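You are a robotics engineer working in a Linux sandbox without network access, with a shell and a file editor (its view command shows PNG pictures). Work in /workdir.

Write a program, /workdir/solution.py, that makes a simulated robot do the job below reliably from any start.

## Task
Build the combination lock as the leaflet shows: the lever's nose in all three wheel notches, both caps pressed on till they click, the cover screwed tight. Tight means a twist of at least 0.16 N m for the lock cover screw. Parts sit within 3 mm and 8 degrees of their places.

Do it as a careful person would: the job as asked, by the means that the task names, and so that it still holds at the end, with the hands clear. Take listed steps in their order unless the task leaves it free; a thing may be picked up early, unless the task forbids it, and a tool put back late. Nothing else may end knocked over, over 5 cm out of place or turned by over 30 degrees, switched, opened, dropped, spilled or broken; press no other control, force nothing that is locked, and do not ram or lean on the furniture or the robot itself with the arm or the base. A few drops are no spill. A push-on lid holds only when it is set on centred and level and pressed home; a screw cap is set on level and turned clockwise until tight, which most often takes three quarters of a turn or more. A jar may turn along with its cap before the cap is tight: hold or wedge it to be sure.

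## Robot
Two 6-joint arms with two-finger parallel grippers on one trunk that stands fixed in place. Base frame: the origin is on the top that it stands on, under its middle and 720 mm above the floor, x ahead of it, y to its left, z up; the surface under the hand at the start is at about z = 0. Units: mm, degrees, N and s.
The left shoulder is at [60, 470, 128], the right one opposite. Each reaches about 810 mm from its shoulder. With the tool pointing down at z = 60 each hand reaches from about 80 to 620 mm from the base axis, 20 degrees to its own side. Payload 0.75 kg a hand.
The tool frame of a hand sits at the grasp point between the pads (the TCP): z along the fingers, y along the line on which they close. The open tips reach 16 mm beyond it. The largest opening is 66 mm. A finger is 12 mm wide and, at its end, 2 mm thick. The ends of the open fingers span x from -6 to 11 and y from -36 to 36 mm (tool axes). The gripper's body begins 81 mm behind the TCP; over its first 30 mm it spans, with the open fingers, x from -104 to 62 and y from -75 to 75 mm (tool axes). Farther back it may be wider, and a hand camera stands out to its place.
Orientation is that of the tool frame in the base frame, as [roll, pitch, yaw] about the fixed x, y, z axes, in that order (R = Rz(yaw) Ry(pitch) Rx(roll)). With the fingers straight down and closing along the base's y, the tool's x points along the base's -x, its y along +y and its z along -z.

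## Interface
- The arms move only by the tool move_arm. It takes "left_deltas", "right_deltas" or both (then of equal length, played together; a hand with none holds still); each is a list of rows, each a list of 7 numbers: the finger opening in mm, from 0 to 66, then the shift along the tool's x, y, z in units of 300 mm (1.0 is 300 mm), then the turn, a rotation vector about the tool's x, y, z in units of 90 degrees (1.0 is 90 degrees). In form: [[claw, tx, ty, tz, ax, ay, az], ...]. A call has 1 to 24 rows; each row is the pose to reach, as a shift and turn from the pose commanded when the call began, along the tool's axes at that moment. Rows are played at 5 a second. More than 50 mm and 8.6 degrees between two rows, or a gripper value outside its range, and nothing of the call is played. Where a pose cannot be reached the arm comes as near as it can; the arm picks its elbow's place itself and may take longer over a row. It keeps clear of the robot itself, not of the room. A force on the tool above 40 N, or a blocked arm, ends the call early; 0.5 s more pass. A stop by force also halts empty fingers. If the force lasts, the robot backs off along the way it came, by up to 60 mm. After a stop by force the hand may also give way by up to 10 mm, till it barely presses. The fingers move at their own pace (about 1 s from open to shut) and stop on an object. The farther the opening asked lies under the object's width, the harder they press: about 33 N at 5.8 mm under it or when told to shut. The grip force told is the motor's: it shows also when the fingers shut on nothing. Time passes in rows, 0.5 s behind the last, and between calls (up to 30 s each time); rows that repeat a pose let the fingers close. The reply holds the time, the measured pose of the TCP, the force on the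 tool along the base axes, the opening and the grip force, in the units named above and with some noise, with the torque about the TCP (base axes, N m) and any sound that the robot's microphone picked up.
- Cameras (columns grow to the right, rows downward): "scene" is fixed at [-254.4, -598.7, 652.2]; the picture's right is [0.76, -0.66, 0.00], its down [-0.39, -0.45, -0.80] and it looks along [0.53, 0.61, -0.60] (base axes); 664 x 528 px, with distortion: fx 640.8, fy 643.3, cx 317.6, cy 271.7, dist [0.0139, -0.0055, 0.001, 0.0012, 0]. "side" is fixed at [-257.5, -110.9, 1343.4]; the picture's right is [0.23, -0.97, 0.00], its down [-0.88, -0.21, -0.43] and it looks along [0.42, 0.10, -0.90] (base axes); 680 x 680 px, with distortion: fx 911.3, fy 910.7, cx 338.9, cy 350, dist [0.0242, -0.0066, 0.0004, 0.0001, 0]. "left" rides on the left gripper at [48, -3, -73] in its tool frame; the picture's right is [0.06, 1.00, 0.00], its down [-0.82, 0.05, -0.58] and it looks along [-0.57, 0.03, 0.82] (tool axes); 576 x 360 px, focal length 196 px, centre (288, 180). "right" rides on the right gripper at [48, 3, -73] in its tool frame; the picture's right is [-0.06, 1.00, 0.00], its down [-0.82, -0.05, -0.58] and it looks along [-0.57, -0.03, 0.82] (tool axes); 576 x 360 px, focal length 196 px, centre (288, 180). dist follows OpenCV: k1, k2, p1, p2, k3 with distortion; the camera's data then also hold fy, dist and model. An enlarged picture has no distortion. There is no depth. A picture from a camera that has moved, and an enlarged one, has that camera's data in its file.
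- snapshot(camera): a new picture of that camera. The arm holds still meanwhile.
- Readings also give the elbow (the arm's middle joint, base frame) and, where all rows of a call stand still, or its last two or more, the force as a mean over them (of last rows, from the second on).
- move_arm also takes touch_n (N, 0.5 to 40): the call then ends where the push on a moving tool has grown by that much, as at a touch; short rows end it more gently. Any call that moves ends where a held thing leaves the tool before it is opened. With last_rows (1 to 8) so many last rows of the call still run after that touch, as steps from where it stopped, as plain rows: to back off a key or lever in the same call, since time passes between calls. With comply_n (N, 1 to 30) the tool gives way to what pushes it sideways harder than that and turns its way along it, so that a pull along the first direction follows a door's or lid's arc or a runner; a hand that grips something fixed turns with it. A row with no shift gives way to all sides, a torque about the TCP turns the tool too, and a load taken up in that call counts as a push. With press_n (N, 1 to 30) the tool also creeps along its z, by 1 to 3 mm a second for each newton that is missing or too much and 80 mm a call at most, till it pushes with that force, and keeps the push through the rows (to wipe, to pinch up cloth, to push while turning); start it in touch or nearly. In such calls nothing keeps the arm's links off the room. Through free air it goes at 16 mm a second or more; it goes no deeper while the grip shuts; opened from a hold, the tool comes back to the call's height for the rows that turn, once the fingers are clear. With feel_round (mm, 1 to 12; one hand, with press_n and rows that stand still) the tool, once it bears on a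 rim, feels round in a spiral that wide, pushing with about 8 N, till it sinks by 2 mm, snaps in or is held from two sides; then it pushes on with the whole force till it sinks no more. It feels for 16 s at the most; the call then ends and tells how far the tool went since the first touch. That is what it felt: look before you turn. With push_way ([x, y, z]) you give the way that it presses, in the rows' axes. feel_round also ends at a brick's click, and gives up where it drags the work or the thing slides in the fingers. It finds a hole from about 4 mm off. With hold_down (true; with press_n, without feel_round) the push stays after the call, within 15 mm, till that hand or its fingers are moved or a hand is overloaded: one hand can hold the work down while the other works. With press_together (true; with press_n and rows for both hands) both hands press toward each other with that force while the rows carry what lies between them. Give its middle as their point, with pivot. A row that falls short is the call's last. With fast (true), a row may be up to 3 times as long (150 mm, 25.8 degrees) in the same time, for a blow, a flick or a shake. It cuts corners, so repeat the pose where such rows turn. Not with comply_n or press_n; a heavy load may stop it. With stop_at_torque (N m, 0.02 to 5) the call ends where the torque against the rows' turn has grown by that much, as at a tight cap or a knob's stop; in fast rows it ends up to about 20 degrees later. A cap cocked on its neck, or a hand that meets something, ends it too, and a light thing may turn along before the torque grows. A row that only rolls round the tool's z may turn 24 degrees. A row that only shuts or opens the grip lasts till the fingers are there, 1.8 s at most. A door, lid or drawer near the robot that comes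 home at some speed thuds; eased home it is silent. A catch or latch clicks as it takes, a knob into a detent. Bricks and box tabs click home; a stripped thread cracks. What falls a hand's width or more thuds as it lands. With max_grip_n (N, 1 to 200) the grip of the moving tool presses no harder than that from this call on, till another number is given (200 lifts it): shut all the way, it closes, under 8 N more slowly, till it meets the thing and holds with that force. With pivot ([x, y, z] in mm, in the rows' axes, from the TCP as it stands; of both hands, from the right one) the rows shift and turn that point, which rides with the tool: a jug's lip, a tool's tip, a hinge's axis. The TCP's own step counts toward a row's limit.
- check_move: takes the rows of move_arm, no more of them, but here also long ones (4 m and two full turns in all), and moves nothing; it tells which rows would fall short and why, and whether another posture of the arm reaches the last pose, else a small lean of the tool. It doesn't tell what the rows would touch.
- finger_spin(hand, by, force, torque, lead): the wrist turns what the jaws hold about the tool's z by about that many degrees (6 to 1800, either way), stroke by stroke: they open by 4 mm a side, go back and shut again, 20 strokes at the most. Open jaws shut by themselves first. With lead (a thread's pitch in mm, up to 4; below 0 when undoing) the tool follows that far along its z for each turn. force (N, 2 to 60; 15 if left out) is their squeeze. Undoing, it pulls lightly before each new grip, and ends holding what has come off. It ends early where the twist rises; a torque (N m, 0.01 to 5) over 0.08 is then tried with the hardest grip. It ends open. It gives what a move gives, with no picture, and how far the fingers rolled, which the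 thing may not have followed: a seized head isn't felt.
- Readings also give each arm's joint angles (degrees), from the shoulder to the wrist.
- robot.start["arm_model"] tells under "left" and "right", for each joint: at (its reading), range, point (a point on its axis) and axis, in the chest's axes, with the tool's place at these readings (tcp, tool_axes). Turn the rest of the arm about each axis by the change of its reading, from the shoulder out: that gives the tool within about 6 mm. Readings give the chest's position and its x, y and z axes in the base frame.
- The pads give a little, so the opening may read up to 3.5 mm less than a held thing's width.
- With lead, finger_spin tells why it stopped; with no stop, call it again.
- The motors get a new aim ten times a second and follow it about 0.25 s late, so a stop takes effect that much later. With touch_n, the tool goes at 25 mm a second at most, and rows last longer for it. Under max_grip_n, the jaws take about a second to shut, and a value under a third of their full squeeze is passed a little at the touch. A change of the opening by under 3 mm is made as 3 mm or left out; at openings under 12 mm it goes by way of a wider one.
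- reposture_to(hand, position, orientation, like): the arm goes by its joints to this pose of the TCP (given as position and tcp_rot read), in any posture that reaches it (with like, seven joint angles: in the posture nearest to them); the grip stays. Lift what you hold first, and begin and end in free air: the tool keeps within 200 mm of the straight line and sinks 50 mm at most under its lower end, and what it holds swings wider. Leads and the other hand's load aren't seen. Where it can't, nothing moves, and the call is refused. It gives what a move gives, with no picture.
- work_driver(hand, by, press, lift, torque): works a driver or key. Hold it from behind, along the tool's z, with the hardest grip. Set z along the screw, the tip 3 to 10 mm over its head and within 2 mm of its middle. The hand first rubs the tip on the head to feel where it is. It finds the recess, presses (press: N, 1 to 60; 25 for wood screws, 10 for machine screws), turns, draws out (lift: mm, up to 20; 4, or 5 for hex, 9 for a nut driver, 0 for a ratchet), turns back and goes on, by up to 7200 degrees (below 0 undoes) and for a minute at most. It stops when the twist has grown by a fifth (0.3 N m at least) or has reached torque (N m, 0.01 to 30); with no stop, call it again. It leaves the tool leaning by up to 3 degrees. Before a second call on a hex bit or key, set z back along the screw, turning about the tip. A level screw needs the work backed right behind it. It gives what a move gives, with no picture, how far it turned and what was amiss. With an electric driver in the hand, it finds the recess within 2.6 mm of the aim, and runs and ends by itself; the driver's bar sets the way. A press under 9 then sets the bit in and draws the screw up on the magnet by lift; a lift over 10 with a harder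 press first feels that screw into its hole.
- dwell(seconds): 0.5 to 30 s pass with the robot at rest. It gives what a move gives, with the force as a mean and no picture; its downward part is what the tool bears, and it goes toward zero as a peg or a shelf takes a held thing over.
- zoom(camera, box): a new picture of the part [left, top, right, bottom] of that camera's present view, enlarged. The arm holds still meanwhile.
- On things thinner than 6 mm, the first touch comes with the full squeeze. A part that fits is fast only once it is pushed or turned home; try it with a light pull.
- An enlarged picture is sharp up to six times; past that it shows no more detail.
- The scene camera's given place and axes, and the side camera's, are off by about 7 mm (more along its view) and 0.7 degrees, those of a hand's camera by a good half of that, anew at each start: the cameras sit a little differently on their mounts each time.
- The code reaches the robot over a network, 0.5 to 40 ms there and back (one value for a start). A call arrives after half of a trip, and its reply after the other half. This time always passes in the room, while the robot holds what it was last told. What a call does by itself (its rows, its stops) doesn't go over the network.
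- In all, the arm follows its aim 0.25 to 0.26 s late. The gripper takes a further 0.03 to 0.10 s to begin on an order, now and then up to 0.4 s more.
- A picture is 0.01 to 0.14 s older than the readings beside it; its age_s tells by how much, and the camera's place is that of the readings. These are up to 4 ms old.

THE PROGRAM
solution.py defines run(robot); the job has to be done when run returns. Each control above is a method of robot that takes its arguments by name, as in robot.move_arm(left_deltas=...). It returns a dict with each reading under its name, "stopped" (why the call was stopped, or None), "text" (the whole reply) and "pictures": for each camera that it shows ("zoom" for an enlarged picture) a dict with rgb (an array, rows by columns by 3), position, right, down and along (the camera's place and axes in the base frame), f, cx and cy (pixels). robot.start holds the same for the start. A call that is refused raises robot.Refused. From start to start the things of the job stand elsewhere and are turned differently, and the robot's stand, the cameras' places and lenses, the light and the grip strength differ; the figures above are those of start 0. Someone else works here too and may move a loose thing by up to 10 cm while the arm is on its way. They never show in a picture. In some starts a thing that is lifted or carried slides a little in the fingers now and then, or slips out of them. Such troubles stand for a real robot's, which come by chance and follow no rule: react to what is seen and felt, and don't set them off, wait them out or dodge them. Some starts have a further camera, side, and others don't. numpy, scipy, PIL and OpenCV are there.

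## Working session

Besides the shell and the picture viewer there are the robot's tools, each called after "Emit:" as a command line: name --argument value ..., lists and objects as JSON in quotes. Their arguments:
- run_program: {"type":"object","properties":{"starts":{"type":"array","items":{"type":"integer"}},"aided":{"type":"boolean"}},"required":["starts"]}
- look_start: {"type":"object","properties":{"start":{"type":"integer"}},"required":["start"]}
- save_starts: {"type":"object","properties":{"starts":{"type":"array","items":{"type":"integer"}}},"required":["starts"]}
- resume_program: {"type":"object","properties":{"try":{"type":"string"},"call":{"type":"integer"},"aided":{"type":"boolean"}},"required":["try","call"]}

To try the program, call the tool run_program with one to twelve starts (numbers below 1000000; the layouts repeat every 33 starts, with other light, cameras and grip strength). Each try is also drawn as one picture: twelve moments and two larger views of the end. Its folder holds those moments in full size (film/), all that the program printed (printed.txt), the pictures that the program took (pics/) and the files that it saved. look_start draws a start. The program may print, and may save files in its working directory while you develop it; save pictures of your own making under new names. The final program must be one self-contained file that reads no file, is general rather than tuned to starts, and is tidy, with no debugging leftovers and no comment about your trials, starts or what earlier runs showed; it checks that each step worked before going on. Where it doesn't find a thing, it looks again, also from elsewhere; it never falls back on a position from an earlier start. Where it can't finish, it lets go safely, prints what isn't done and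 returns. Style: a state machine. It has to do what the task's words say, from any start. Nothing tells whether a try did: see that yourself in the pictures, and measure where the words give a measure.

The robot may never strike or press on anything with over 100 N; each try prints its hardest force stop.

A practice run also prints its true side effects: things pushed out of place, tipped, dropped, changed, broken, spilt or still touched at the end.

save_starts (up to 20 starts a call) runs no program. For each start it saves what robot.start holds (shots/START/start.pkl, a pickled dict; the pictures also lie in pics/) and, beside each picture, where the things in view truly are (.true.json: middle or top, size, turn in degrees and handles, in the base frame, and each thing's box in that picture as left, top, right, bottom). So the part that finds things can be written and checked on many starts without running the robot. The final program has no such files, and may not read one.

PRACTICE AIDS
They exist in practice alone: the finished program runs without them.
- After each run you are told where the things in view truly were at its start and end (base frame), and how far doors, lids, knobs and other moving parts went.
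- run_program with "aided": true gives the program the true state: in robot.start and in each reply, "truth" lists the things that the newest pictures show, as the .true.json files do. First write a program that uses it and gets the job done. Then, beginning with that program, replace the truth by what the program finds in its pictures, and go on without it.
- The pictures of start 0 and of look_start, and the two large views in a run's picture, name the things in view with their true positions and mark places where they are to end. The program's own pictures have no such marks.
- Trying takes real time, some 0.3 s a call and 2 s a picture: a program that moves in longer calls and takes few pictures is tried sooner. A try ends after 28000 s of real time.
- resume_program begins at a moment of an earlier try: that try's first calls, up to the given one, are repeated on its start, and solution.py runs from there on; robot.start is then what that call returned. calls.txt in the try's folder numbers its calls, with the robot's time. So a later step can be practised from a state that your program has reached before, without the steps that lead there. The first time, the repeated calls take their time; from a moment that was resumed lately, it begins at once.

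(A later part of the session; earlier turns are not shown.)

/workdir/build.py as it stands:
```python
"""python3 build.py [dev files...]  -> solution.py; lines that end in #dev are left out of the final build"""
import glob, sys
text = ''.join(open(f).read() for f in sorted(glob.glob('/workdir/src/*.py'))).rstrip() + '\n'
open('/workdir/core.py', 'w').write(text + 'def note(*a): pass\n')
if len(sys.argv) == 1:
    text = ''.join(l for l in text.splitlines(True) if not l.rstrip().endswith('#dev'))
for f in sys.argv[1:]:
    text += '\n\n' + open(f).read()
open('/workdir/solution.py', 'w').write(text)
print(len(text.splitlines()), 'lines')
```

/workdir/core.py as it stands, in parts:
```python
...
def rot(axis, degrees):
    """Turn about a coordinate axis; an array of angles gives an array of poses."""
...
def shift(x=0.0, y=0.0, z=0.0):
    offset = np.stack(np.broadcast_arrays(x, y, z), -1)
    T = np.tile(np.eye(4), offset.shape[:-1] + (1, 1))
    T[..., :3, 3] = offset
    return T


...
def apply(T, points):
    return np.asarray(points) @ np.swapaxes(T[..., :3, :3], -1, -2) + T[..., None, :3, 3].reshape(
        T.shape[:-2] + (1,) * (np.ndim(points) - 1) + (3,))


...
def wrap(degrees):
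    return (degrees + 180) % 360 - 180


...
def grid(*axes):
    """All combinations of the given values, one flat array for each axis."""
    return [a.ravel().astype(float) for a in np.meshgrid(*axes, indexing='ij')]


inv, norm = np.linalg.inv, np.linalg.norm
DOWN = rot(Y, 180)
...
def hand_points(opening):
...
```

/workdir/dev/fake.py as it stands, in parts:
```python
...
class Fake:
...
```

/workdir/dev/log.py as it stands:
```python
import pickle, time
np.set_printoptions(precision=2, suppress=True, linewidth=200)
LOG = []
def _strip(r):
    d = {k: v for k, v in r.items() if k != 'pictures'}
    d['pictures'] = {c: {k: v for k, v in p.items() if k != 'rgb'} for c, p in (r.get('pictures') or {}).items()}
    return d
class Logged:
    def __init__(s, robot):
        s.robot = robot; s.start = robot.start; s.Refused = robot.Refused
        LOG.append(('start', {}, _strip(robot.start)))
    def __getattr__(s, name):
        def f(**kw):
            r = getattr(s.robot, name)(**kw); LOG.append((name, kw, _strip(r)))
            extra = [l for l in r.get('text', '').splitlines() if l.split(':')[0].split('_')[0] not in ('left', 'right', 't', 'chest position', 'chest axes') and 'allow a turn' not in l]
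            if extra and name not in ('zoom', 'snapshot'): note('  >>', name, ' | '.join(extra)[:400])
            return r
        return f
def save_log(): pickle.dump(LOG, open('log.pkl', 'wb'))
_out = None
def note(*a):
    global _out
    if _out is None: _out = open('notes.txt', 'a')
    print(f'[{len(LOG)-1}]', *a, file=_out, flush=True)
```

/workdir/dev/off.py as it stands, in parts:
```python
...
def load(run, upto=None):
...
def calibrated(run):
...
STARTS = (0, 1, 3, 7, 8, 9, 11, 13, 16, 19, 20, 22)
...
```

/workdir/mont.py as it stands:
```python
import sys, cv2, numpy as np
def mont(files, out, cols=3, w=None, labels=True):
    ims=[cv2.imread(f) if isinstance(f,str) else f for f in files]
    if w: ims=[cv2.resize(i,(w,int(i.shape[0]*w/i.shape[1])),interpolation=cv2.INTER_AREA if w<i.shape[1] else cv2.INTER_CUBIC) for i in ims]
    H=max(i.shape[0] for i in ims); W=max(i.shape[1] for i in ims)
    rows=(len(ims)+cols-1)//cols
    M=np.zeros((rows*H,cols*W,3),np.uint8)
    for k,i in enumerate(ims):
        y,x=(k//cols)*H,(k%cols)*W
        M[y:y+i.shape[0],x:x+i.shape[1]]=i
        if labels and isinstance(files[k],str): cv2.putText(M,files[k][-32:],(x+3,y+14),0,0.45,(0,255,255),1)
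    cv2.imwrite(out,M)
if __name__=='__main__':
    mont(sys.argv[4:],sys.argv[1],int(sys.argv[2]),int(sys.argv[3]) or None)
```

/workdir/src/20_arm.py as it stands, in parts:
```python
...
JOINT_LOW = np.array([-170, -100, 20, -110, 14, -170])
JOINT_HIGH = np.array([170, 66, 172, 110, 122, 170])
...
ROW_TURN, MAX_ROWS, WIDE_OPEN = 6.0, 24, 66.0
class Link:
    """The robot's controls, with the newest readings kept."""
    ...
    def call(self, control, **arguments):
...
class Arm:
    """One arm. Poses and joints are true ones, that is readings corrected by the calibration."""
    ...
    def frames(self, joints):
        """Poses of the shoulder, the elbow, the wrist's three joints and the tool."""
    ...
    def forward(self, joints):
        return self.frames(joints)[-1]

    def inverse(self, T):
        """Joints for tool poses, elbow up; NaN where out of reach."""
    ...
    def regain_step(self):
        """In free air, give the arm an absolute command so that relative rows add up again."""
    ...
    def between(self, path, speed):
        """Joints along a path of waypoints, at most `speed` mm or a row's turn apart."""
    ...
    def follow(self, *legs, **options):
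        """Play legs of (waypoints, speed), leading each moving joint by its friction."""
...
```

```bash
cd /workdir && tail -24 runs/021_start0/solution.py; tail -22 runs/020_start0/solution.py; tail -22 runs/019_start0/solution.py; grep -E "PLAN|SEATED|PECK|HELD|grip " runs/018_start0/notes.txt | cut -c1-220
```

```text
    finally:
        save_log()


def run(robot):
    job, n = load_state(robot, '020_start0/state_443.pkl'); arm = job.move.arm; part = job.part
    T = arm.forward(arm.aim); P0 = T[:3, 3].copy(); pose = job.base @ shift(*PILLARS[0], 90.5)
    def roll(to, step=20, **kw):
        k = int(abs(to - arm.aim[5]) / step) + 1; d = np.linspace(0, to - arm.aim[5], k + 1)[1:]
        c = arm.command + d[:, None] * np.eye(6)[5]; arm.aim[5] = to
        return arm.send(list(c), **kw)
    for stroke in range(10):
        arm.grip(20); roll(-150)
        z = max(-0.83 * stroke, -5.0)
        Tn = arm.forward(arm.aim); Tn[:3, 3] = P0 + (0, 0, z); arm.go(Tn, 2)
        e0 = arm.pose[:3, 3] - P0
        v = job.look(arm, SCREW, pose, 10); f = fit(SCREW, shift(z=z) @ pose, [v], (.1, .1, 3, .1, .1, .1), 2.5)
        w = arm.grip(0); tq = []
        for to in (-140, -50, 50, 150):
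            roll(to); tq.append((arm.read('torque')[2], round(arm.joints[5] - to, 2)))
        note('stroke', stroke, e0, w, arm.read('grip_force'), tq, arm.pose[:3, 3] - P0, arm.read('wrist_force'))
        save_state(job, 'spun', n)
    arm.grip(20); arm.go(shift(z=30) @ arm.forward(arm.aim), 8); job.look(arm, SCREW, pose, 14)
    save_log()


def run(robot):
    job, n = load_state(robot, '019_start0/state_437.pkl'); arm = job.move.arm; part = job.part
    pose = job.base @ shift(*PILLARS[0], 90.5)
    job.space = Space(job.ground, job.others(part))
    tools = shift(*pose[:3, 3]) @ rot(Z, np.arange(0, 360, 10.)) @ DOWN @ shift(z=-FINGER_TIP)
    q = arm.inverse(tools); cost = job.space.hand_cost(arm, tools, np.full(36, 20.)); note(cost.round(1), q[:, 5].round())
    T = tools[np.argmin(cost + abs(q[:, 5] + 0) / 30)]
    arm.opening = 20
    job.travel(arm, shift(z=45) @ T); arm.land(shift(z=12) @ T, 1.0, tries=1)
    v = job.look(arm, SCREW, pose, 10); f = fit(SCREW, pose, [v], (2, 2, .3, 1, 1, .1), 2.5)
    T = shift(*f.pose[:2, 3] - pose[:2, 3]) @ T
    arm.land(T, 0.6, 6)
    save_state(job, 'ready', n)
    for k in range(3):
        r = job.link.call('finger_spin', hand=arm.side, by=1800, force=20, torque=0.2, lead=1.0)
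        note(r['text'].splitlines()[-3:], 'z', arm.pose[:3, 3] - T[:3, 3], arm.joints, arm.read('grip_width'), arm.read('wrist_force'), arm.read('torque'), r['t'])
        v = job.look(arm, SCREW, pose, 14)
        save_state(job, 'spun', n)
        if 'twist' in r['text'] or 'tight' in r['text']: break
    save_log()
    finally:
        save_log()


def run(robot):
    job, n = load_state(robot, '018_start0/state_422.pkl'); arm = job.move.arm; part = job.part
    note('diverged?', arm.pose[:3,3] - arm.forward(arm.aim)[:3,3], arm.read('grip_width'))
    cov = job.parts[13]
    arm.land(shift(0, 0, 0) @ job.home(30), 1.0, tries=1); part.pose = arm.pose @ job.held
    v = job.look(arm, COVER, cov.pose, 5)
    f = fit(COVER, cov.pose, [v], (2, 2, 1, .3, .3, .6), 2.5, others=[part.placed]); cov.pose = f.pose
    job.base = cov.pose @ inv(cov.seat)
    arm.land(job.home(part.entry + 3), 0.6)
    for h in (1, -2, -5, -8, -11):
        ok = job.lower(h); note('height', job.height())
        if job.height() > h + 5: break
    job.look(arm, SCREW, arm.pose @ job.held, 10)
    save_state(job, 'pushed', n)
    arm.go(job.home(job.height() - 1), 3); pose = arm.pose @ job.held
    arm.grip(20); arm.go(shift(z=30) @ arm.forward(arm.aim), 8)
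    v = job.look(arm, SCREW, pose, 10); f = fit(SCREW, pose, [v], (1, 1, 2, 8, 8, .1), 2.5); note('stands', pose_step(inv(job.base @ job.seat) @ f.pose))
    save_state(job, 'released', n); save_log()
[0] PLAN bolt right 7.8 [131.95 -43.38  -0.3 ] tilts [5, 5] [ 64. -16. 151.  -5.  49. -46.] [ 82.  27.  93.  -3.  65. -36.] pt [ 2.45 -0.   23.75]
[6]   grip 23.8 33.3 miss [-0.33 -0.   -0.83]
[12] PLAN bolt right 4.4 final tilts [15, 15] [ 73.  16. 113.  16.  43. 122.] [ 61.  24.  92.   9.  51. 146.] pt [21.64  0.   29.09]
[18]   grip 23.5 32.9 miss [-1.29  0.   -0.09]
[23]   HELD [-0.69  0.57  0.25  0.06  0.43 -0.43] [0.67, 0.58, 0.37]
[30] SEATED bolt [-0.94 -0.27  1.68 -0.27  0.55  0.24] 0.73
[30] PLAN lever left 4.7 final tilts [10, 10] [ 78.  10. 120.  -5.  40.  21.] [ 62.  26.  87.   6.  58. -31.] pt [ 5.76 -0.   21.6 ]
[36]   grip 17.5 33.0 miss [-0.59 -0.    0.04]
[41]   HELD [ 1.24 -0.15  0.48 -0.06 -1.17 -0.02] [0.66, 0.65, 0.53]
[47]   HELD [ 1.23 -0.19  0.7  -0.02 -1.09  0.2 ] [0.65, 0.67, 0.55]
[47]   PECK [ 0.01 -1.3 ]
[52]   HELD [ 1.29 -0.19  0.36 -0.03 -1.52  0.11] [0.66, 0.66, 0.55]
[52]   PECK [-0.01  1.3 ]
[62] SEATED lever [ 0.02  0.27  1.67  0.41  0.12 -1.04] 0.65
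[62] PLAN lever cap right 3.2 final tilts [5, 5] [ 67.   4. 130.   0.  51.   1.] [ 69.  41.  57.  -5.  81. -96.] pt [ 2.93  0.   17.78]
[68]   grip 14.9 33.1 miss [-0.49 -0.    0.1 ]
[73]   HELD [0.83 0.18 0.09 0.   0.18 0.01] [0.45, 0.41, 0.35]
[81]   HELD [ 0.91  0.22 -0.    0.01  0.12  0.02] [0.48, 0.41, 0.35]
[81]   PECK [-1.26  0.33]
[86]   HELD [0.82 0.21 0.05 0.02 0.28 0.05] [0.46, 0.4, 0.34]
[86]   PECK [ 1.26 -0.33]
[94]   HELD [0.82 0.2  0.09 0.01 0.21 0.01] [0.51, 0.43, 0.33]
[94]   PECK [0.32 1.26]
[102]   HELD [0.87 0.24 0.06 0.   0.22 0.01] [0.47, 0.42, 0.32]
[102]   PECK [-0.33 -1.26]
[110]   HELD [0.85 0.22 0.06 0.01 0.24 0.03] [0.46, 0.4, 0.33]
[110]   PECK [0. 0.]
[118]   HELD [0.83 0.21 0.06 0.   0.26 0.  ] [0.47, 0.42, 0.35]
[118]   PECK [-2.52  0.64]
[125]   HELD [0.84 0.17 0.03 0.02 0.39 0.04] [0.46, 0.4, 0.35]
[125]   PECK [ 2.52 -0.65]
[132]   HELD [ 0.87  0.2  -0.01  0.01  0.34  0.02] [0.51, 0.43, 0.35]
[132]   PECK [-1.    2.12]
[140]   HELD [0.88 0.17 0.01 0.01 0.26 0.02] [0.48, 0.42, 0.34]
[140]   PECK [ 0.99 -2.12]
[150] SEATED lever cap [ 0.58  0.35 -0.75  0.28 -0.2  -0.  ] 0.53
[150] PLAN spring right 10.7 [130. -40.   0.] tilts [35, 35] [ 46.  14. 124. -46.  53. -56.] [ 65.  20. 113.  50.  45.  74.] pt [-1.66  0.   19.17]
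[155]   grip 10.8 33.5 miss [ 0.79  0.   -0.4 ]
[162] PLAN spring left 3.2 final tilts [5, 5] [80. 42. 67.  4. 75. 49.] [58. 36. 69.  4. 78. 43.] pt [ 2.72  0.   18.27]
[170]   grip 10.8 33.4 miss [-0.89  0.   -0.53]
[175]   HELD [-0.11 -0.03  0.57 -0.1  -1.01 -0.26] [0.61, 0.62, 0.47]
[185] SEATED spring [-0.24  0.23  1.18  0.41  0.1  -0.  ] 0.85
[185] PLAN plunger right 5.0 final tilts [20, 20] [  56.   32.   87.  -16.   46. -134.] [56. 43. 57. 20. 76. 97.] pt [-0.26  0.   19.14]
[192]   grip 12.2 33.1 miss [ 0.5  -0.   -0.68]
[198]   HELD [ 0.41  0.37  0.31  0.07 -0.93  0.65] [0.69, 0.67, 0.5]
[206] SEATED plunger [-0.8  -0.03 -0.97 -0.4  -0.21 -0.  ] 0.77
[206] PLAN cover left 3.5 final tilts [10, 10] [  51.   39.   60.   -7.   73. -139.] [58. 29. 73.  9. 83. 57.] pt [-8.66  0.   78.74]
[217]   grip 27.6 32.7 miss [-0.59  0.   -1.14]
[222]   HELD [ 0.71 -0.03  0.39 -0.22 -0.23  0.3 ] [0.62, 0.56, 0.38]
[235] SEATED cover [-0.55  0.04  1.39 -0.01  2.05 -0.09] 0.56
[235] PLAN screw 1 right 8.7 final tilts [51, 25] [ 94.  18. 129. -82.  47. 136.] [ 79.  32.  72. -25.  80. -81.] pt [ 4.87  0.   13.66]
[241]   grip 9.6 33.3 miss [-0.36 -0.    0.23]
[247]   HELD [0.03 0.36 0.15 0.17 0.   1.96] [0.77, 0.71, 0.56]
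[255] SEATED screw 1 [ 0.23  0.22 -1.27 -0.2   0.23 -0.  ] 0.25
```

```bash
cd /workdir
cat > src/70_bench.py <<'E'
# ---------------------------------------------------------------- the survey of the bench

SURVEY_ROWS = {'left': (60, 200, 340, 480), 'right': (-60, -190, -320)}
SURVEY_BOX = np.array([0.25, 0, 0.75, 0.5])     # the part of the picture above the fingers


def survey_postures(arm, lap):
    """Joints from which a hand's camera sees the bench from many sides; each lap gives other ones."""
    yaw, way, slant = grid(np.arange(0, 360, 15), np.arange(0, 360, 30), (8, 18, 28))
    looks = rot(Z, way) @ rot(Y, slant) @ rot(Z, yaw - way) @ DOWN @ shift(z=-320) @ rot(Y, 10)
    spots = [(x, y) for row, y in enumerate(SURVEY_ROWS[arm.side]) for x in (110, 260, 410)[::1 - 2 * (row % 2)]]
    for k, spot in enumerate(spots + spots[::-1], 31 * lap):
        tools = shift(*spot) @ looks @ shift(*-arm.mount[:3, 3])
        joints = np.nan_to_num(arm.inverse(tools), nan=999)
        hand = apply(tools, hand_points(WIDE_OPEN)[::3])
        safe = (np.all((joints > JOINT_LOW) & (joints < JOINT_HIGH), -1) & (arm.frames(joints)[0][:, Y, 3] < 490)
                & np.all((hand > (20, -600, 140)) & (hand < (560, 490, 600)), (1, 2))
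                & (norm(tools[:, :2, 3], axis=1) > 175) & (norm(hand[..., :2], axis=-1).min(1) > 70))
        cost = (abs(joints[:, 5] - 130 * np.sin(0.9 * k)) / 30 + abs(wrap(way - 137.5 * k)) / 60
                + abs(slant - (24 if k % 3 else 10)) / 10)
        if safe.any():
            yield joints[np.argmin(np.where(safe, cost, np.inf))]


def parking(arm):
    return shift(300, -380 * arm.sign, 230) @ rot(Z, 25 * arm.sign) @ DOWN


E
cat > dev/e9.py <<'E'
def run(robot):
    link = Link(Logged(robot)); arms = L, R = Arm(link, 'left'), Arm(link, 'right')
    try:
        L.regain_step(); R.regain_step()
        R.follow(([R.inverse(parking(R))], 40))
        for arm in arms:
            for q in survey_postures(arm, 0):
                if not arm.follow(([q], 40)): note('STOP', q); arm.regain_step()
                link.call('zoom', camera=arm.side, box=(SURVEY_BOX * np.tile(arm.frame, 2)).astype(int).tolist())
            arm.follow(([arm.inverse(parking(arm))], 40))
        link.call('snapshot', camera='scene')
    finally:
        save_log()
E
python3 build.py dev/log.py dev/e9.py; cat > /tmp/t3.py <<'E'
from dev.off import *
from dev.fake import Fake
link=Link(Fake(0))
for side in ('left','right'):
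    a=Arm(link,side)
    for lap in (0,1,2):
        Q=np.array([a.joints,*survey_postures(a,lap),a.inverse(parking(a))])
        fine=a.between(Q,15); H=apply(a.forward(fine),hand_points(66.))
        print(side,lap,len(Q)-2,'rows',len(a.between(Q,40)),H.min((0,1)),H.max((0,1)),norm(H[...,:2],axis=-1).min(), a.frames(fine)[0][:,1,3].max(), (H[...,0]-0.62*H[...,2]).max())
E
python3 /tmp/t3.py
```

```text
1311 lines
left 0 24 rows 344 [  11.47 -116.55  174.62] [558.67 487.28 473.09] 74.45066496261074 486.9603136071425 366.6041869188045
left 1 24 rows 345 [ 85.57 -72.32 174.53] [548.04 483.67 482.78] 95.22342586611491 488.81780350921247 360.1353915247456
left 2 24 rows 345 [  44.03 -146.53  172.47] [550.17 485.41 475.61] 106.72102055396206 490.20464522214473 391.4966089264216
right 0 18 rows 288 [  12.71 -595.09  176.51] [560.96 117.33 481.36] 69.55963407860618 -260.34170369520353 361.1483716677883
right 1 18 rows 277 [  33.56 -491.34  173.92] [561.67 140.68 483.42] 75.76797039559827 -235.74824256973002 359.0382386355417
right 2 18 rows 297 [  31.54 -590.67  176.01] [549.36  83.84 491.63] 103.72563607187348 -265.17876398442877 376.3379238816782
```

Emit:
run_program --starts '[2,4,5,6,10,12,14,15,16,17,18,21]' --aided true

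```text
start 2: the program ran to its end; ended at 170 s after 95 calls; force stops 0; side effects: none; picture: runs/026_start2/film.png
truly, at the start (base frame, mm): brass lock wheel middle [344.0, 376.0, 21.0], turned -66.0 degrees; wheel spacer middle [425.0, 373.0, 20.0], turned -101.0 degrees; steel lock wheel middle [244.0, 304.0, 21.0], turned -161.0 degrees; wheel spacer middle [414.0, 316.0, 20.0], turned -101.0 degrees; copper lock wheel middle [261.0, 393.0, 21.0], turned -31.0 degrees; wheel spacer middle [403.0, 259.0, 20.0], turned -101.0 degrees; drive disc middle [327.0, 288.0, 21.0], turned -101.0 degrees; lock bolt middle [51.0, -109.0, 18.0], turned 146.0 degrees; lock lever middle [363.0, -314.0, 12.0], turned -73.0 degrees; relock spring middle [301.0, -173.0, 18.0], turned -64.0 degrees; relock plunger middle [73.0, 113.0, 11.0], turned 57.0 degrees; lock cover middle [437.0, 65.0, 39.0], turned -168.0 degrees; post cap middle [339.0, -164.0, 16.0], turned 31.0 degrees; lever cap middle [146.0, -69.0, 6.0], turned -73.0 degrees; lock cover screw middle [405.0, -34.0, 4.0], turned -136.0 degrees; lock cover screw middle [311.0, -81.0, 14.0], turned 4.0 degrees
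truly, at the end (base frame, mm): brass lock wheel middle [344.0, 376.0, 21.0], turned -66.0 degrees; wheel spacer middle [425.0, 373.0, 20.0], turned -101.0 degrees; steel lock wheel middle [244.0, 304.0, 21.0], turned -161.0 degrees; wheel spacer middle [414.0, 316.0, 20.0], turned -101.0 degrees; copper lock wheel middle [261.0, 393.0, 21.0], turned -31.0 degrees; wheel spacer middle [403.0, 259.0, 20.0], turned -101.0 degrees; drive disc middle [327.0, 288.0, 21.0], turned -101.0 degrees; lock bolt middle [51.0, -109.0, 18.0], turned 146.0 degrees; lock lever middle [363.0, -314.0, 12.0], turned -73.0 degrees; relock spring middle [301.0, -173.0, 18.0], turned -64.0 degrees; relock plunger middle [73.0, 113.0, 11.0], turned 57.0 degrees; lock cover middle [437.0, 65.0, 39.0], turned -168.0 degrees; post cap middle [339.0, -164.0, 16.0], turned 31.0 degrees; lever cap middle [146.0, -69.0, 6.0], turned -73.0 degrees; lock cover screw middle [405.0, -34.0, 4.0], turned -136.0 degrees; lock cover screw middle [311.0, -81.0, 14.0], turned 4.0 degrees

start 4: the program ran to its end; ended at 172 s after 95 calls; force stops 0; side effects: none; picture: runs/026_start4/film.png
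truly, at the start (base frame, mm): brass lock wheel middle [416.0, 324.0, 21.0], turned -56.0 degrees; wheel spacer middle [497.0, 335.0, 20.0], turned -91.0 degrees; steel lock wheel middle [330.0, 235.0, 21.0], turned -151.0 degrees; wheel spacer middle [495.0, 277.0, 20.0], turned -91.0 degrees; copper lock wheel middle [331.0, 325.0, 21.0], turned -21.0 degrees; wheel spacer middle [494.0, 219.0, 20.0], turned -91.0 degrees; drive disc middle [414.0, 234.0, 21.0], turned -91.0 degrees; lock bolt middle [245.0, -197.0, 28.0], turned -77.0 degrees; lock lever middle [166.0, -287.0, 12.0], turned -9.0 degrees; relock spring middle [415.0, -321.0, 8.0], turned 31.0 degrees; relock plunger middle [253.0, -70.0, 21.0], turned -170.0 degrees; lock cover middle [454.0, 56.0, 39.0], turned -100.0 degrees; post cap middle [483.0, -68.0, 6.0], turned -71.0 degrees; lever cap middle [215.0, -283.0, 6.0], turned 60.0 degrees; lock cover screw middle [187.0, 63.0, 4.0], turned 33.0 degrees; lock cover screw middle [199.0, -231.0, 14.0], turned 174.0 degrees
truly, at the end (base frame, mm): brass lock wheel middle [416.0, 324.0, 21.0], turned -56.0 degrees; wheel spacer middle [497.0, 335.0, 20.0], turned -91.0 degrees; steel lock wheel middle [330.0, 235.0, 21.0], turned -151.0 degrees; wheel spacer middle [495.0, 277.0, 20.0], turned -91.0 degrees; copper lock wheel middle [331.0, 325.0, 21.0], turned -21.0 degrees; wheel spacer middle [494.0, 219.0, 20.0], turned -91.0 degrees; drive disc middle [414.0, 234.0, 21.0], turned -91.0 degrees; lock bolt middle [245.0, -197.0, 28.0], turned -77.0 degrees; lock lever middle [166.0, -287.0, 12.0], turned -9.0 degrees; relock spring middle [415.0, -321.0, 8.0], turned 31.0 degrees; relock plunger middle [253.0, -70.0, 21.0], turned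 -170.0 degrees; lock cover middle [454.0, 56.0, 39.0], turned -100.0 degrees; lever cap middle [215.0, -283.0, 6.0], turned 60.0 degrees; lock cover screw middle [187.0, 63.0, 4.0], turned 33.0 degrees; lock cover screw middle [199.0, -231.0, 14.0], turned 174.0 degrees; lamp mirror middle [295.0, -384.0, 37.0], turned -90.0 degrees

start 5: the program ran to its end; ended at 171 s after 95 calls; force stops 0; side effects: none; picture: runs/026_start5/film.png
truly, at the start (base frame, mm): brass lock wheel middle [267.0, 325.0, 21.0], turned -41.0 degrees; wheel spacer middle [342.0, 357.0, 20.0], turned -76.0 degrees; steel lock wheel middle [207.0, 217.0, 21.0], turned -136.0 degrees; wheel spacer middle [356.0, 301.0, 20.0], turned -76.0 degrees; copper lock wheel middle [185.0, 304.0, 21.0], turned -6.0 degrees; wheel spacer middle [370.0, 244.0, 20.0], turned -76.0 degrees; drive disc middle [289.0, 237.0, 21.0], turned -76.0 degrees; lock bolt middle [75.0, -175.0, 18.0], turned -82.0 degrees; lock lever middle [413.0, -36.0, 12.0], turned 1.0 degrees; relock spring middle [478.0, -38.0, 8.0], turned 5.0 degrees; relock plunger middle [76.0, -110.0, 11.0], turned 154.0 degrees; lock cover middle [422.0, 80.0, 39.0], turned -90.0 degrees; post cap middle [276.0, -144.0, 16.0], turned -12.0 degrees; lever cap middle [164.0, -54.0, 6.0], turned 73.0 degrees; lock cover screw middle [191.0, -143.0, 4.0], turned 136.0 degrees; lock cover screw middle [301.0, -313.0, 4.0], turned -125.0 degrees
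truly, at the end (base frame, mm): brass lock wheel middle [267.0, 325.0, 21.0], turned -41.0 degrees; wheel spacer middle [342.0, 357.0, 20.0], turned -76.0 degrees; steel lock wheel middle [207.0, 217.0, 21.0], turned -136.0 degrees; wheel spacer middle [356.0, 301.0, 20.0], turned -76.0 degrees; copper lock wheel middle [185.0, 304.0, 21.0], turned -6.0 degrees; wheel spacer middle [370.0, 244.0, 20.0], turned -76.0 degrees; drive disc middle [289.0, 237.0, 21.0], turned -76.0 degrees; lock bolt middle [75.0, -175.0, 18.0], turned -82.0 degrees; lock lever middle [413.0, -36.0, 12.0], turned 1.0 degrees; relock spring middle [478.0, -38.0, 8.0], turned 5.0 degrees; relock plunger middle [76.0, -110.0, 11.0], turned 154.0 degrees; lock cover middle [422.0, 80.0, 39.0], turned -90.0 degrees; post cap middle [276.0, -144.0, 16.0], turned -12.0 degrees; lever cap middle [164.0, -54.0, 6.0], turned 73.0 degrees; lock cover screw middle [191.0, -143.0, 4.0], turned 136.0 degrees; lock cover screw middle [301.0, -313.0, 4.0], turned -125.0 degrees

start 6: the program ran to its end; ended at 170 s after 95 calls; force stops 0; side effects: none; picture: runs/026_start6/film.png
truly, at the start (base frame, mm): brass lock wheel middle [357.0, 372.0, 21.0], turned -69.0 degrees; wheel spacer middle [438.0, 364.0, 20.0], turned -104.0 degrees; steel lock wheel middle [253.0, 306.0, 21.0], turned -164.0 degrees; wheel spacer middle [423.0, 308.0, 20.0], turned -104.0 degrees; copper lock wheel middle [275.0, 393.0, 21.0], turned -34.0 degrees; wheel spacer middle [409.0, 252.0, 20.0], turned -104.0 degrees; drive disc middle [335.0, 284.0, 21.0], turned -104.0 degrees; lock bolt middle [116.0, 86.0, 18.0], turned 49.0 degrees; lock lever middle [122.0, -135.0, 12.0],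 turned 53.0 degrees; relock spring middle [235.0, -220.0, 18.0], turned 102.0 degrees; relock plunger middle [337.0, -288.0, 11.0], turned 145.0 degrees; lock cover middle [441.0, 125.0, 39.0], turned -86.0 degrees; post cap middle [521.0, -297.0, 6.0], turned 49.0 degrees; lever cap middle [121.0, 16.0, 6.0], turned -44.0 degrees; lock cover screw middle [288.0, -111.0, 14.0], turned 57.0 degrees; lock cover screw middle [496.0, 11.0, 4.0], turned -64.0 degrees
truly, at the end (base frame, mm): brass lock wheel middle [357.0, 372.0, 21.0], turned -69.0 degrees; wheel spacer middle [438.0, 364.0, 20.0], turned -104.0 degrees; steel lock wheel middle [253.0, 306.0, 21.0], turned -164.0 degrees; wheel spacer middle [423.0, 308.0, 20.0], turned -104.0 degrees; copper lock wheel middle [275.0, 393.0, 21.0], turned -34.0 degrees; wheel spacer middle [409.0, 252.0, 20.0], turned -104.0 degrees; drive disc middle [335.0, 284.0, 21.0], turned -104.0 degrees; lock bolt middle [116.0, 86.0, 18.0], turned 49.0 degrees; lock lever middle [122.0, -135.0, 12.0], turned 53.0 degrees; relock spring middle [235.0, -220.0, 18.0], turned 102.0 degrees; relock plunger middle [337.0, -288.0, 11.0], turned 145.0 degrees; lock cover middle [441.0, 125.0, 39.0], turned -86.0 degrees; post cap middle [521.0, -297.0, 6.0], turned 49.0 degrees; lever cap middle [121.0, 16.0, 6.0], turned -44.0 degrees; lock cover screw middle [288.0, -111.0, 14.0], turned 57.0 degrees; lock cover screw middle [496.0, 11.0, 4.0], turned -64.0 degrees

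start 10: the program ran to its end; ended at 172 s after 95 calls; force stops 0; side effects: none; picture: runs/026_start10/film.png
truly, at the start (base frame, mm): brass lock wheel middle [370.0, 323.0, 21.0], turned -67.0 degrees; wheel spacer middle [451.0, 319.0, 20.0], turned -102.0 degrees; steel lock wheel middle [268.0, 253.0, 21.0], turned -162.0 degrees; wheel spacer middle [439.0, 262.0, 20.0], turned -102.0 degrees; copper lock wheel middle [287.0, 341.0, 21.0], turned -32.0 degrees; wheel spacer middle [426.0, 206.0, 20.0], turned -102.0 degrees; drive disc middle [351.0, 235.0, 21.0], turned -102.0 degrees; lock bolt middle [133.0, 134.0, 18.0], turned 73.0 degrees; lock lever middle [102.0, -244.0, 12.0], turned 12.0 degrees; relock spring middle [185.0, 136.0, 8.0], turned -82.0 degrees; relock plunger middle [287.0, -291.0, 11.0], turned 36.0 degrees; lock cover middle [451.0, 63.0, 39.0], turned 179.0 degrees; post cap middle [111.0, -128.0, 6.0], turned 155.0 degrees; lever cap middle [485.0, -54.0, 6.0], turned 81.0 degrees; lock cover screw middle [234.0, -355.0, 4.0], turned -125.0 degrees; lock cover screw middle [237.0, -241.0, 14.0], turned -117.0 degrees
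truly, at the end (base frame, mm): brass lock wheel middle [370.0, 323.0, 21.0], turned -67.0 degrees; wheel spacer middle [451.0, 319.0, 20.0], turned -102.0 degrees; steel lock wheel middle [268.0, 253.0, 21.0], turned -162.0 degrees; wheel spacer middle [439.0, 262.0, 20.0], turned -102.0 degrees; copper lock wheel middle [287.0, 341.0, 21.0], turned -32.0 degrees; wheel spacer middle [426.0, 206.0, 20.0], turned -102.0 degrees; drive disc middle [351.0, 235.0, 21.0], turned -102.0 degrees; lock bolt middle [133.0, 134.0, 18.0], turned 73.0 degrees; lock lever middle [102.0, -244.0, 12.0], turned 12.0 degrees; relock spring middle [185.0, 136.0, 8.0], turned -82.0 degrees; relock plunger middle [287.0, -291.0, 11.0], turned 36.0 degrees; lock cover middle [451.0, 63.0, 39.0], turned 179.0 degrees; post cap middle [111.0, -128.0, 6.0], turned 155.0 degrees; lever cap middle [485.0, -54.0, 6.0], turned 81.0 degrees; lock cover screw middle [234.0, -355.0, 4.0], turned -125.0 degrees; lock cover screw middle [237.0, -241.0, 14.0], turned -117.0 degrees

start 12: the program ran to its end; ended at 169 s after 95 calls; force stops 0; side effects: none; picture: runs/026_start12/film.png
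truly, at the start (base frame, mm): brass lock wheel middle [319.0, 416.0, 21.0], turned -55.0 degrees; wheel spacer middle [399.0, 429.0, 20.0], turned -90.0 degrees; steel lock wheel middle [234.0, 326.0, 21.0], turned -150.0 degrees; wheel spacer middle [399.0, 371.0, 20.0], turned -90.0 degrees; copper lock wheel middle [234.0, 416.0, 21.0], turned -20.0 degrees; wheel spacer middle [399.0, 313.0, 20.0], turned -90.0 degrees; drive disc middle [319.0, 326.0, 21.0], turned -90.0 degrees; lock bolt middle [116.0, 62.0, 18.0], turned -22.0 degrees; lock lever middle [297.0, -128.0, 22.0], turned -167.0 degrees; relock spring middle [496.0, -195.0, 8.0], turned 124.0 degrees; relock plunger middle [346.0, -30.0, 21.0], turned 76.0 degrees; lock cover middle [444.0, 118.0, 39.0], turned -116.0 degrees; post cap middle [141.0, -69.0, 6.0], turned -156.0 degrees; lever cap middle [289.0, -92.0, 16.0], turned -23.0 degrees; lock cover screw middle [327.0, -247.0, 4.0], turned -56.0 degrees; lock cover screw middle [503.0, 12.0, 4.0], turned 31.0 degrees
truly, at the end (base frame, mm): brass lock wheel middle [319.0, 416.0, 21.0], turned -55.0 degrees; wheel spacer middle [399.0, 429.0, 20.0], turned -90.0 degrees; steel lock wheel middle [234.0, 326.0, 21.0], turned -150.0 degrees; wheel spacer middle [399.0, 371.0, 20.0], turned -90.0 degrees; copper lock wheel middle [234.0, 416.0, 21.0], turned -20.0 degrees; wheel spacer middle [399.0, 313.0, 20.0], turned -90.0 degrees; drive disc middle [319.0, 326.0, 21.0], turned -90.0 degrees; lock bolt middle [116.0, 62.0, 18.0], turned -22.0 degrees; lock lever middle [297.0, -128.0, 22.0], turned -167.0 degrees; relock spring middle [496.0, -195.0, 8.0], turned 124.0 degrees; relock plunger middle [346.0, -30.0, 21.0], turned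 76.0 degrees; lock cover middle [444.0, 118.0, 39.0], turned -116.0 degrees; post cap middle [141.0, -69.0, 6.0], turned -156.0 degrees; lever cap middle [289.0, -92.0, 16.0], turned -23.0 degrees; lock cover screw middle [327.0, -247.0, 4.0], turned -56.0 degrees; lock cover screw middle [503.0, 12.0, 4.0], turned 31.0 degrees

start 14: the program ran to its end; ended at 171 s after 95 calls; force stops 0; side effects: none; picture: runs/026_start14/film.png
truly, at the start (base frame, mm): brass lock wheel middle [224.0, 347.0, 21.0], turned -33.0 degrees; wheel spacer middle [294.0, 389.0, 20.0], turned -68.0 degrees; steel lock wheel middle [180.0, 232.0, 21.0], turned -128.0 degrees; wheel spacer middle [316.0, 335.0, 20.0], turned -68.0 degrees; copper lock wheel middle [146.0, 315.0, 21.0], turned 2.0 degrees; wheel spacer middle [337.0, 281.0, 20.0], turned -68.0 degrees; drive disc middle [258.0, 263.0, 21.0], turned -68.0 degrees; lock bolt middle [237.0, -212.0, 28.0], turned -99.0 degrees; lock lever middle [368.0, -124.0, 22.0], turned 54.0 degrees; relock spring middle [164.0, -3.0, 8.0], turned -6.0 degrees; relock plunger middle [125.0, 53.0, 11.0], turned 89.0 degrees; lock cover middle [445.0, 146.0, 39.0], turned -92.0 degrees; post cap middle [306.0, -305.0, 6.0], turned 83.0 degrees; lever cap middle [372.0, -291.0, 6.0], turned -40.0 degrees; lock cover screw middle [462.0, -20.0, 4.0], turned 101.0 degrees; lock cover screw middle [75.0, -19.0, 4.0], turned -174.0 degrees
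truly, at the end (base frame, mm): brass lock wheel middle [224.0, 347.0, 21.0], turned -33.0 degrees; wheel spacer middle [294.0, 389.0, 20.0], turned -68.0 degrees; steel lock wheel middle [180.0, 232.0, 21.0], turned -128.0 degrees; wheel spacer middle [316.0, 335.0, 20.0], turned -68.0 degrees; copper lock wheel middle [146.0, 315.0, 21.0], turned 2.0 degrees; wheel spacer middle [337.0, 281.0, 20.0], turned -68.0 degrees; drive disc middle [258.0, 263.0, 21.0], turned -68.0 degrees; lock bolt middle [237.0, -212.0, 28.0], turned -99.0 degrees; lock lever middle [368.0, -124.0, 22.0], turned 54.0 degrees; relock spring middle [164.0, -3.0, 8.0], turned -6.0 degrees; relock plunger middle [125.0, 53.0, 11.0], turned 89.0 degrees; lock cover middle [445.0, 146.0, 39.0], turned -92.0 degrees; post cap middle [306.0, -305.0, 6.0], turned 83.0 degrees; lever cap middle [372.0, -291.0, 6.0], turned -40.0 degrees; lock cover screw middle [462.0, -20.0, 4.0], turned 101.0 degrees; lock cover screw middle [75.0, -19.0, 4.0], turned -174.0 degrees

start 15: the program ran to its end; ended at 173 s after 95 calls; force stops 0; side effects: none; picture: runs/026_start15/film.png
truly, at the start (base frame, mm): brass lock wheel middle [351.0, 333.0, 21.0], turned -51.0 degrees; wheel spacer middle [430.0, 352.0, 20.0], turned -86.0 degrees; steel lock wheel middle [274.0, 237.0, 21.0], turned -146.0 degrees; wheel spacer middle [434.0, 295.0, 20.0], turned -86.0 degrees; copper lock wheel middle [266.0, 327.0, 21.0], turned -16.0 degrees; wheel spacer middle [439.0, 237.0, 20.0], turned -86.0 degrees; drive disc middle [358.0, 243.0, 21.0], turned -86.0 degrees; lock bolt middle [91.0, 85.0, 18.0], turned 39.0 degrees; lock lever middle [476.0, -67.0, 12.0], turned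 32.0 degrees; relock spring middle [374.0, -67.0, 8.0], turned 5.0 degrees; relock plunger middle [241.0, -138.0, 21.0], turned 75.0 degrees; lock cover middle [450.0, 49.0, 39.0], turned 76.0 degrees; post cap middle [139.0, -161.0, 6.0], turned 104.0 degrees; lever cap middle [249.0, -196.0, 16.0], turned 150.0 degrees; lock cover screw middle [338.0, -160.0, 14.0], turned -15.0 degrees; lock cover screw middle [104.0, -3.0, 4.0], turned 159.0 degrees
truly, at the end (base frame, mm): brass lock wheel middle [351.0, 333.0, 21.0], turned -51.0 degrees; wheel spacer middle [430.0, 352.0, 20.0], turned -86.0 degrees; steel lock wheel middle [274.0, 237.0, 21.0], turned -146.0 degrees; wheel spacer middle [434.0, 295.0, 20.0], turned -86.0 degrees; copper lock wheel middle [266.0, 327.0, 21.0], turned -16.0 degrees; wheel spacer middle [439.0, 237.0, 20.0], turned -86.0 degrees; drive disc middle [358.0, 243.0, 21.0], turned -86.0 degrees; lock bolt middle [91.0, 85.0, 18.0], turned 39.0 degrees; lock lever middle [476.0, -67.0, 12.0], turned 32.0 degrees; relock spring middle [374.0, -67.0, 8.0], turned 5.0 degrees; relock plunger middle [241.0, -138.0, 21.0], turned 75.0 degrees; lock cover middle [450.0, 49.0, 39.0], turned 76.0 degrees; post cap middle [139.0, -161.0, 6.0], turned 104.0 degrees; lever cap middle [249.0, -196.0, 16.0], turned 150.0 degrees; lock cover screw middle [338.0, -160.0, 14.0], turned -15.0 degrees; lock cover screw middle [104.0, -3.0, 4.0], turned 159.0 degrees

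start 16: the program ran to its end; ended at 170 s after 95 calls; force stops 0; side effects: none; picture: runs/026_start16/film.png
truly, at the start (base frame, mm): brass lock wheel middle [280.0, 567.0, 21.0], turned -30.0 degrees; wheel spacer middle [347.0, 613.0, 20.0], turned -65.0 degrees; steel lock wheel middle [242.0, 450.0, 21.0], turned -125.0 degrees; wheel spacer middle [372.0, 561.0, 20.0], turned -65.0 degrees; copper lock wheel middle [203.0, 531.0, 21.0], turned 5.0 degrees; wheel spacer middle [397.0, 509.0, 20.0], turned -65.0 degrees; drive disc middle [319.0, 486.0, 21.0], turned -65.0 degrees; lock bolt middle [255.0, -39.0, 28.0], turned 168.0 degrees; lock lever middle [40.0, 181.0, 12.0], turned 72.0 degrees; relock spring middle [157.0, -111.0, 8.0], turned 37.0 degrees; relock plunger middle [155.0, 295.0, 11.0], turned 21.0 degrees; lock cover middle [419.0, 300.0, 39.0], turned -79.0 degrees; post cap middle [164.0, -67.0, 6.0], turned 78.0 degrees; lever cap middle [383.0, 18.0, 8.0], turned 90.0 degrees; lock cover screw middle [91.0, 121.0, 4.0], turned 72.0 degrees; lock cover screw middle [308.0, -111.0, 4.0], turned -115.0 degrees
truly, at the end (base frame, mm): brass lock wheel middle [280.0, 567.0, 21.0], turned -30.0 degrees; wheel spacer middle [347.0, 613.0, 20.0], turned -65.0 degrees; steel lock wheel middle [242.0, 450.0, 21.0], turned -125.0 degrees; wheel spacer middle [372.0, 561.0, 20.0], turned -65.0 degrees; copper lock wheel middle [203.0, 531.0, 21.0], turned 5.0 degrees; wheel spacer middle [397.0, 509.0, 20.0], turned -65.0 degrees; drive disc middle [319.0, 486.0, 21.0], turned -65.0 degrees; lock bolt middle [255.0, -39.0, 28.0], turned 168.0 degrees; lock lever middle [40.0, 181.0, 12.0], turned 72.0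 degrees; relock spring middle [157.0, -111.0, 8.0], turned 37.0 degrees; relock plunger middle [155.0, 295.0, 11.0], turned 21.0 degrees; lock cover middle [419.0, 300.0, 39.0], turned -79.0 degrees; post cap middle [164.0, -67.0, 6.0], turned 78.0 degrees; lever cap middle [383.0, 18.0, 8.0], turned 90.0 degrees; lock cover screw middle [91.0, 121.0, 4.0], turned 72.0 degrees; lock cover screw middle [308.0, -111.0, 4.0], turned -115.0 degrees

start 17: the program ran to its end; ended at 172 s after 95 calls; force stops 0; side effects: none; picture: runs/026_start17/film.png
truly, at the start (base frame, mm): brass lock wheel middle [264.0, 342.0, 21.0], turned -37.0 degrees; wheel spacer middle [336.0, 379.0, 20.0], turned -72.0 degrees; steel lock wheel middle [211.0, 230.0, 21.0], turned -132.0 degrees; wheel spacer middle [354.0, 324.0, 20.0], turned -72.0 degrees; copper lock wheel middle [183.0, 315.0, 21.0], turned -2.0 degrees; wheel spacer middle [372.0, 268.0, 20.0], turned -72.0 degrees; drive disc middle [292.0, 256.0, 21.0], turned -72.0 degrees; lock bolt middle [163.0, 114.0, 18.0], turned -10.0 degrees; lock lever middle [115.0, -194.0, 12.0], turned -112.0 degrees; relock spring middle [478.0, -41.0, 8.0], turned 94.0 degrees; relock plunger middle [131.0, -45.0, 11.0], turned -78.0 degrees; lock cover middle [418.0, 69.0, 39.0], turned -77.0 degrees; post cap middle [352.0, -139.0, 16.0], turned 95.0 degrees; lever cap middle [74.0, -109.0, 6.0], turned 117.0 degrees; lock cover screw middle [228.0, -284.0, 4.0], turned -31.0 degrees; lock cover screw middle [289.0, -116.0, 14.0], turned 151.0 degrees
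truly, at the end (base frame, mm): brass lock wheel middle [264.0, 342.0, 21.0], turned -37.0 degrees; wheel spacer middle [336.0, 379.0, 20.0], turned -72.0 degrees; steel lock wheel middle [211.0, 230.0, 21.0], turned -132.0 degrees; wheel spacer middle [354.0, 324.0, 20.0], turned -72.0 degrees; copper lock wheel middle [183.0, 315.0, 21.0], turned -2.0 degrees; wheel spacer middle [372.0, 268.0, 20.0], turned -72.0 degrees; drive disc middle [292.0, 256.0, 21.0], turned -72.0 degrees; lock bolt middle [163.0, 114.0, 18.0], turned -10.0 degrees; lock lever middle [115.0, -194.0, 12.0], turned -112.0 degrees; relock spring middle [478.0, -41.0, 8.0], turned 94.0 degrees; relock plunger middle [131.0, -45.0, 11.0], turned -78.0 degrees; lock cover middle [418.0, 69.0, 39.0], turned -77.0 degrees; post cap middle [352.0, -139.0, 16.0], turned 95.0 degrees; lever cap middle [74.0, -109.0, 6.0], turned 117.0 degrees; lock cover screw middle [228.0, -284.0, 4.0], turned -31.0 degrees; lock cover screw middle [289.0, -116.0, 14.0], turned 151.0 degrees

start 18: the program ran to its end; ended at 171 s after 95 calls; force stops 0; side effects: none; picture: runs/026_start18/film.png
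truly, at the start (base frame, mm): brass lock wheel middle [302.0, 319.0, 21.0], turned -40.0 degrees; wheel spacer middle [376.0, 352.0, 20.0], turned -75.0 degrees; steel lock wheel middle [244.0, 209.0, 21.0], turned -135.0 degrees; wheel spacer middle [391.0, 296.0, 20.0], turned -75.0 degrees; copper lock wheel middle [220.0, 296.0, 21.0], turned -5.0 degrees; wheel spacer middle [406.0, 240.0, 20.0], turned -75.0 degrees; drive disc middle [326.0, 232.0, 21.0], turned -75.0 degrees; lock bolt middle [148.0, -67.0, 18.0], turned 49.0 degrees; lock lever middle [169.0, -310.0, 12.0], turned -44.0 degrees; relock spring middle [168.0, -192.0, 8.0], turned -55.0 degrees; relock plunger middle [122.0, -246.0, 11.0], turned -136.0 degrees; lock cover middle [441.0, 78.0, 39.0], turned -11.0 degrees; post cap middle [467.0, -43.0, 6.0], turned -28.0 degrees; lever cap middle [158.0, 56.0, 6.0], turned -91.0 degrees; lock cover screw middle [363.0, -140.0, 14.0], turned 135.0 degrees; lock cover screw middle [237.0, -74.0, 4.0], turned -90.0 degrees
truly, at the end (base frame, mm): brass lock wheel middle [302.0, 319.0, 21.0], turned -40.0 degrees; wheel spacer middle [376.0, 352.0, 20.0], turned -75.0 degrees; steel lock wheel middle [244.0, 209.0, 21.0], turned -135.0 degrees; wheel spacer middle [391.0, 296.0, 20.0], turned -75.0 degrees; copper lock wheel middle [220.0, 296.0, 21.0], turned -5.0 degrees; wheel spacer middle [406.0, 240.0, 20.0], turned -75.0 degrees; drive disc middle [326.0, 232.0, 21.0], turned -75.0 degrees; lock bolt middle [148.0, -67.0, 18.0], turned 49.0 degrees; lock lever middle [169.0, -310.0, 12.0], turned -44.0 degrees; relock spring middle [168.0, -192.0, 8.0], turned -55.0 degrees; relock plunger middle [122.0, -246.0, 11.0], turned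 -136.0 degrees; lock cover middle [441.0, 78.0, 39.0], turned -11.0 degrees; post cap middle [467.0, -43.0, 6.0], turned -28.0 degrees; lever cap middle [158.0, 56.0, 6.0], turned -91.0 degrees; lock cover screw middle [363.0, -140.0, 14.0], turned 135.0 degrees; lock cover screw middle [237.0, -74.0, 4.0], turned -90.0 degrees

start 21: the program ran to its end; ended at 173 s after 95 calls; force stops 0; side effects: none; picture: runs/026_start21/film.png
truly, at the start (base frame, mm): brass lock wheel middle [365.0, 369.0, 21.0], turned -82.0 degrees; wheel spacer middle [442.0, 344.0, 20.0], turned -117.0 degrees; steel lock wheel middle [248.0, 328.0, 21.0], turned -177.0 degrees; wheel spacer middle [415.0, 292.0, 20.0], turned -117.0 degrees; copper lock wheel middle [290.0, 408.0, 21.0], turned -47.0 degrees; wheel spacer middle [389.0, 241.0, 20.0], turned -117.0 degrees; drive disc middle [324.0, 289.0, 21.0], turned -117.0 degrees; lock bolt middle [138.0, -29.0, 18.0], turned 0.0 degrees; lock lever middle [80.0, -122.0, 12.0], turned 79.0 degrees; relock spring middle [97.0, -233.0, 8.0], turned -122.0 degrees; relock plunger middle [297.0, -304.0, 11.0], turned 179.0 degrees; lock cover middle [440.0, 81.0, 39.0], turned 76.0 degrees; post cap middle [504.0, -221.0, 6.0], turned -112.0 degrees; lever cap middle [264.0, -142.0, 16.0], turned -23.0 degrees; lock cover screw middle [177.0, -136.0, 4.0], turned 19.0 degrees; lock cover screw middle [341.0, -61.0, 4.0], turned 148.0 degrees
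truly, at the end (base frame, mm): brass lock wheel middle [365.0, 369.0, 21.0], turned -82.0 degrees; wheel spacer middle [442.0, 344.0, 20.0], turned -117.0 degrees; steel lock wheel middle [248.0, 328.0, 21.0], turned -177.0 degrees; wheel spacer middle [415.0, 292.0, 20.0], turned -117.0 degrees; copper lock wheel middle [290.0, 408.0, 21.0], turned -47.0 degrees; wheel spacer middle [389.0, 241.0, 20.0], turned -117.0 degrees; drive disc middle [324.0, 289.0, 21.0], turned -117.0 degrees; lock bolt middle [138.0, -29.0, 18.0], turned 0.0 degrees; lock lever middle [80.0, -122.0, 12.0], turned 79.0 degrees; relock spring middle [97.0, -233.0, 8.0], turned -122.0 degrees; relock plunger middle [297.0, -304.0, 11.0], turned 179.0 degrees; lock cover middle [440.0, 81.0, 39.0], turned 76.0 degrees; post cap middle [504.0, -221.0, 6.0], turned -112.0 degrees; lever cap middle [264.0, -142.0, 16.0], turned -23.0 degrees; lock cover screw middle [177.0, -136.0, 4.0], turned 19.0 degrees; lock cover screw middle [341.0, -61.0, 4.0], turned 148.0 degrees
```

```bash
cd /workdir
cat >> dev/off.py <<'E'
RUNS = [f'026_start{s}' for s in (2, 4, 5, 6, 10, 12, 14, 15, 16, 17, 18, 21)] + [f'008_start{s}' for s in STARTS if s != 16]
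def survey_of(run):
    L, arms, views, truth = calibrated(run)
    return arms, [v for v in views[:72] if v.kind == 'zoom'], truth
E
cat > /tmp/c.py <<'E'
from dev.off import *
for r in RUNS[int(sys.argv[1]):12:2]:
    t=time.time(); arms,vs,truth=survey_of(r); print(r,len(vs),round(pickle.load(open(f'runs/{r}/cal.pkl','rb'))[2],2),arms[0].offset,arms[1].offset,round(time.time()-t),len(truth),flush=True)
E
export OMP_NUM_THREADS=1 OPENBLAS_NUM_THREADS=1; python3 /tmp/c.py 0 > /tmp/o0 & python3 /tmp/c.py 1 > /tmp/o1; wait; cat /tmp/o0 /tmp/o1; python3 -c "
from dev.off import *
arms,vs,truth=survey_of(RUNS[0]); print(list(truth)); print(truth['lock bolt'])"
```

```text
026_start2 42 0.46 [-0.01  0.3  -0.04 -1.05  3.2   0.49] [ 0.77  0.16  0.12 -0.71  1.31  3.75] 11 16
026_start5 42 0.33 [-1.68 -0.41  0.12  5.69 -0.28  4.49] [-1.28 -0.15 -0.12  1.33  2.79 -1.85] 10 16
026_start10 42 0.41 [ 1.94  0.08  0.45 -3.14 -1.97 -3.  ] [-1.35  0.2  -0.37  1.66  3.93  0.07] 13 16
026_start14 42 0.32 [-0.08 -0.01 -0.19  0.61  1.28  1.86] [-0.92  0.35  0.22  2.16  1.06  2.56] 11 16
026_start16 42 0.34 [ 1.02  0.28 -0.25 -1.27 -0.85  1.28] [ 0.22  0.06  0.21 -2.25  1.12  0.57] 12 16
026_start18 42 0.42 [ 0.41  0.09  0.25 -0.93  0.91  3.43] [-1.48 -0.05  0.18  3.85  1.09 -0.43] 13 16
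026_start4 42 0.39 [ 1.17  0.64 -0.87  0.02 -3.21  2.68] [ 0.54  0.23  0.12 -4.78  0.9  -0.25] 10 16
026_start6 42 0.49 [-0.13  0.13 -0.26  0.4   0.24  2.47] [-0.07  0.17 -0.23 -0.28  0.35 -0.27] 12 16
026_start12 42 0.43 [-0.32  0.09  0.06  0.31  0.67 -0.23] [-0.27 -0.1  -0.25  1.14  0.44 -1.82] 12 16
026_start15 42 0.35 [ 1.36  0.35 -0.55 -0.88 -1.95  1.9 ] [ 0.38  0.07  0.34 -4.28  1.99 -0.47] 10 16
026_start17 42 0.37 [-0.29  0.05  0.2   1.31  1.3   0.45] [ 0.93  0.14 -0.06 -3.12  2.19  2.94] 13 16
026_start21 42 0.44 [ 0.48 -0.01 -0.15 -2.33  0.65  1.62] [ 2.06  0.18 -0.1  -4.36 -1.87 -4.64] 13 16
['brass lock wheel', 'wheel spacer0', 'steel lock wheel', 'wheel spacer1', 'copper lock wheel', 'wheel spacer2', 'drive disc', 'lock bolt', 'lock lever', 'relock spring', 'relock plunger', 'lock cover', 'post cap', 'lever cap', 'lock cover screw0', 'lock cover screw1']
{'name': 'lock bolt', 'centre': [51.0, -109.0, 18.0], 'size': [65.0, 24.0, 36.0], 'yaw': 146.0, 'tilt': 0, 'foot_top_z': [0.0, 37.0]}
```

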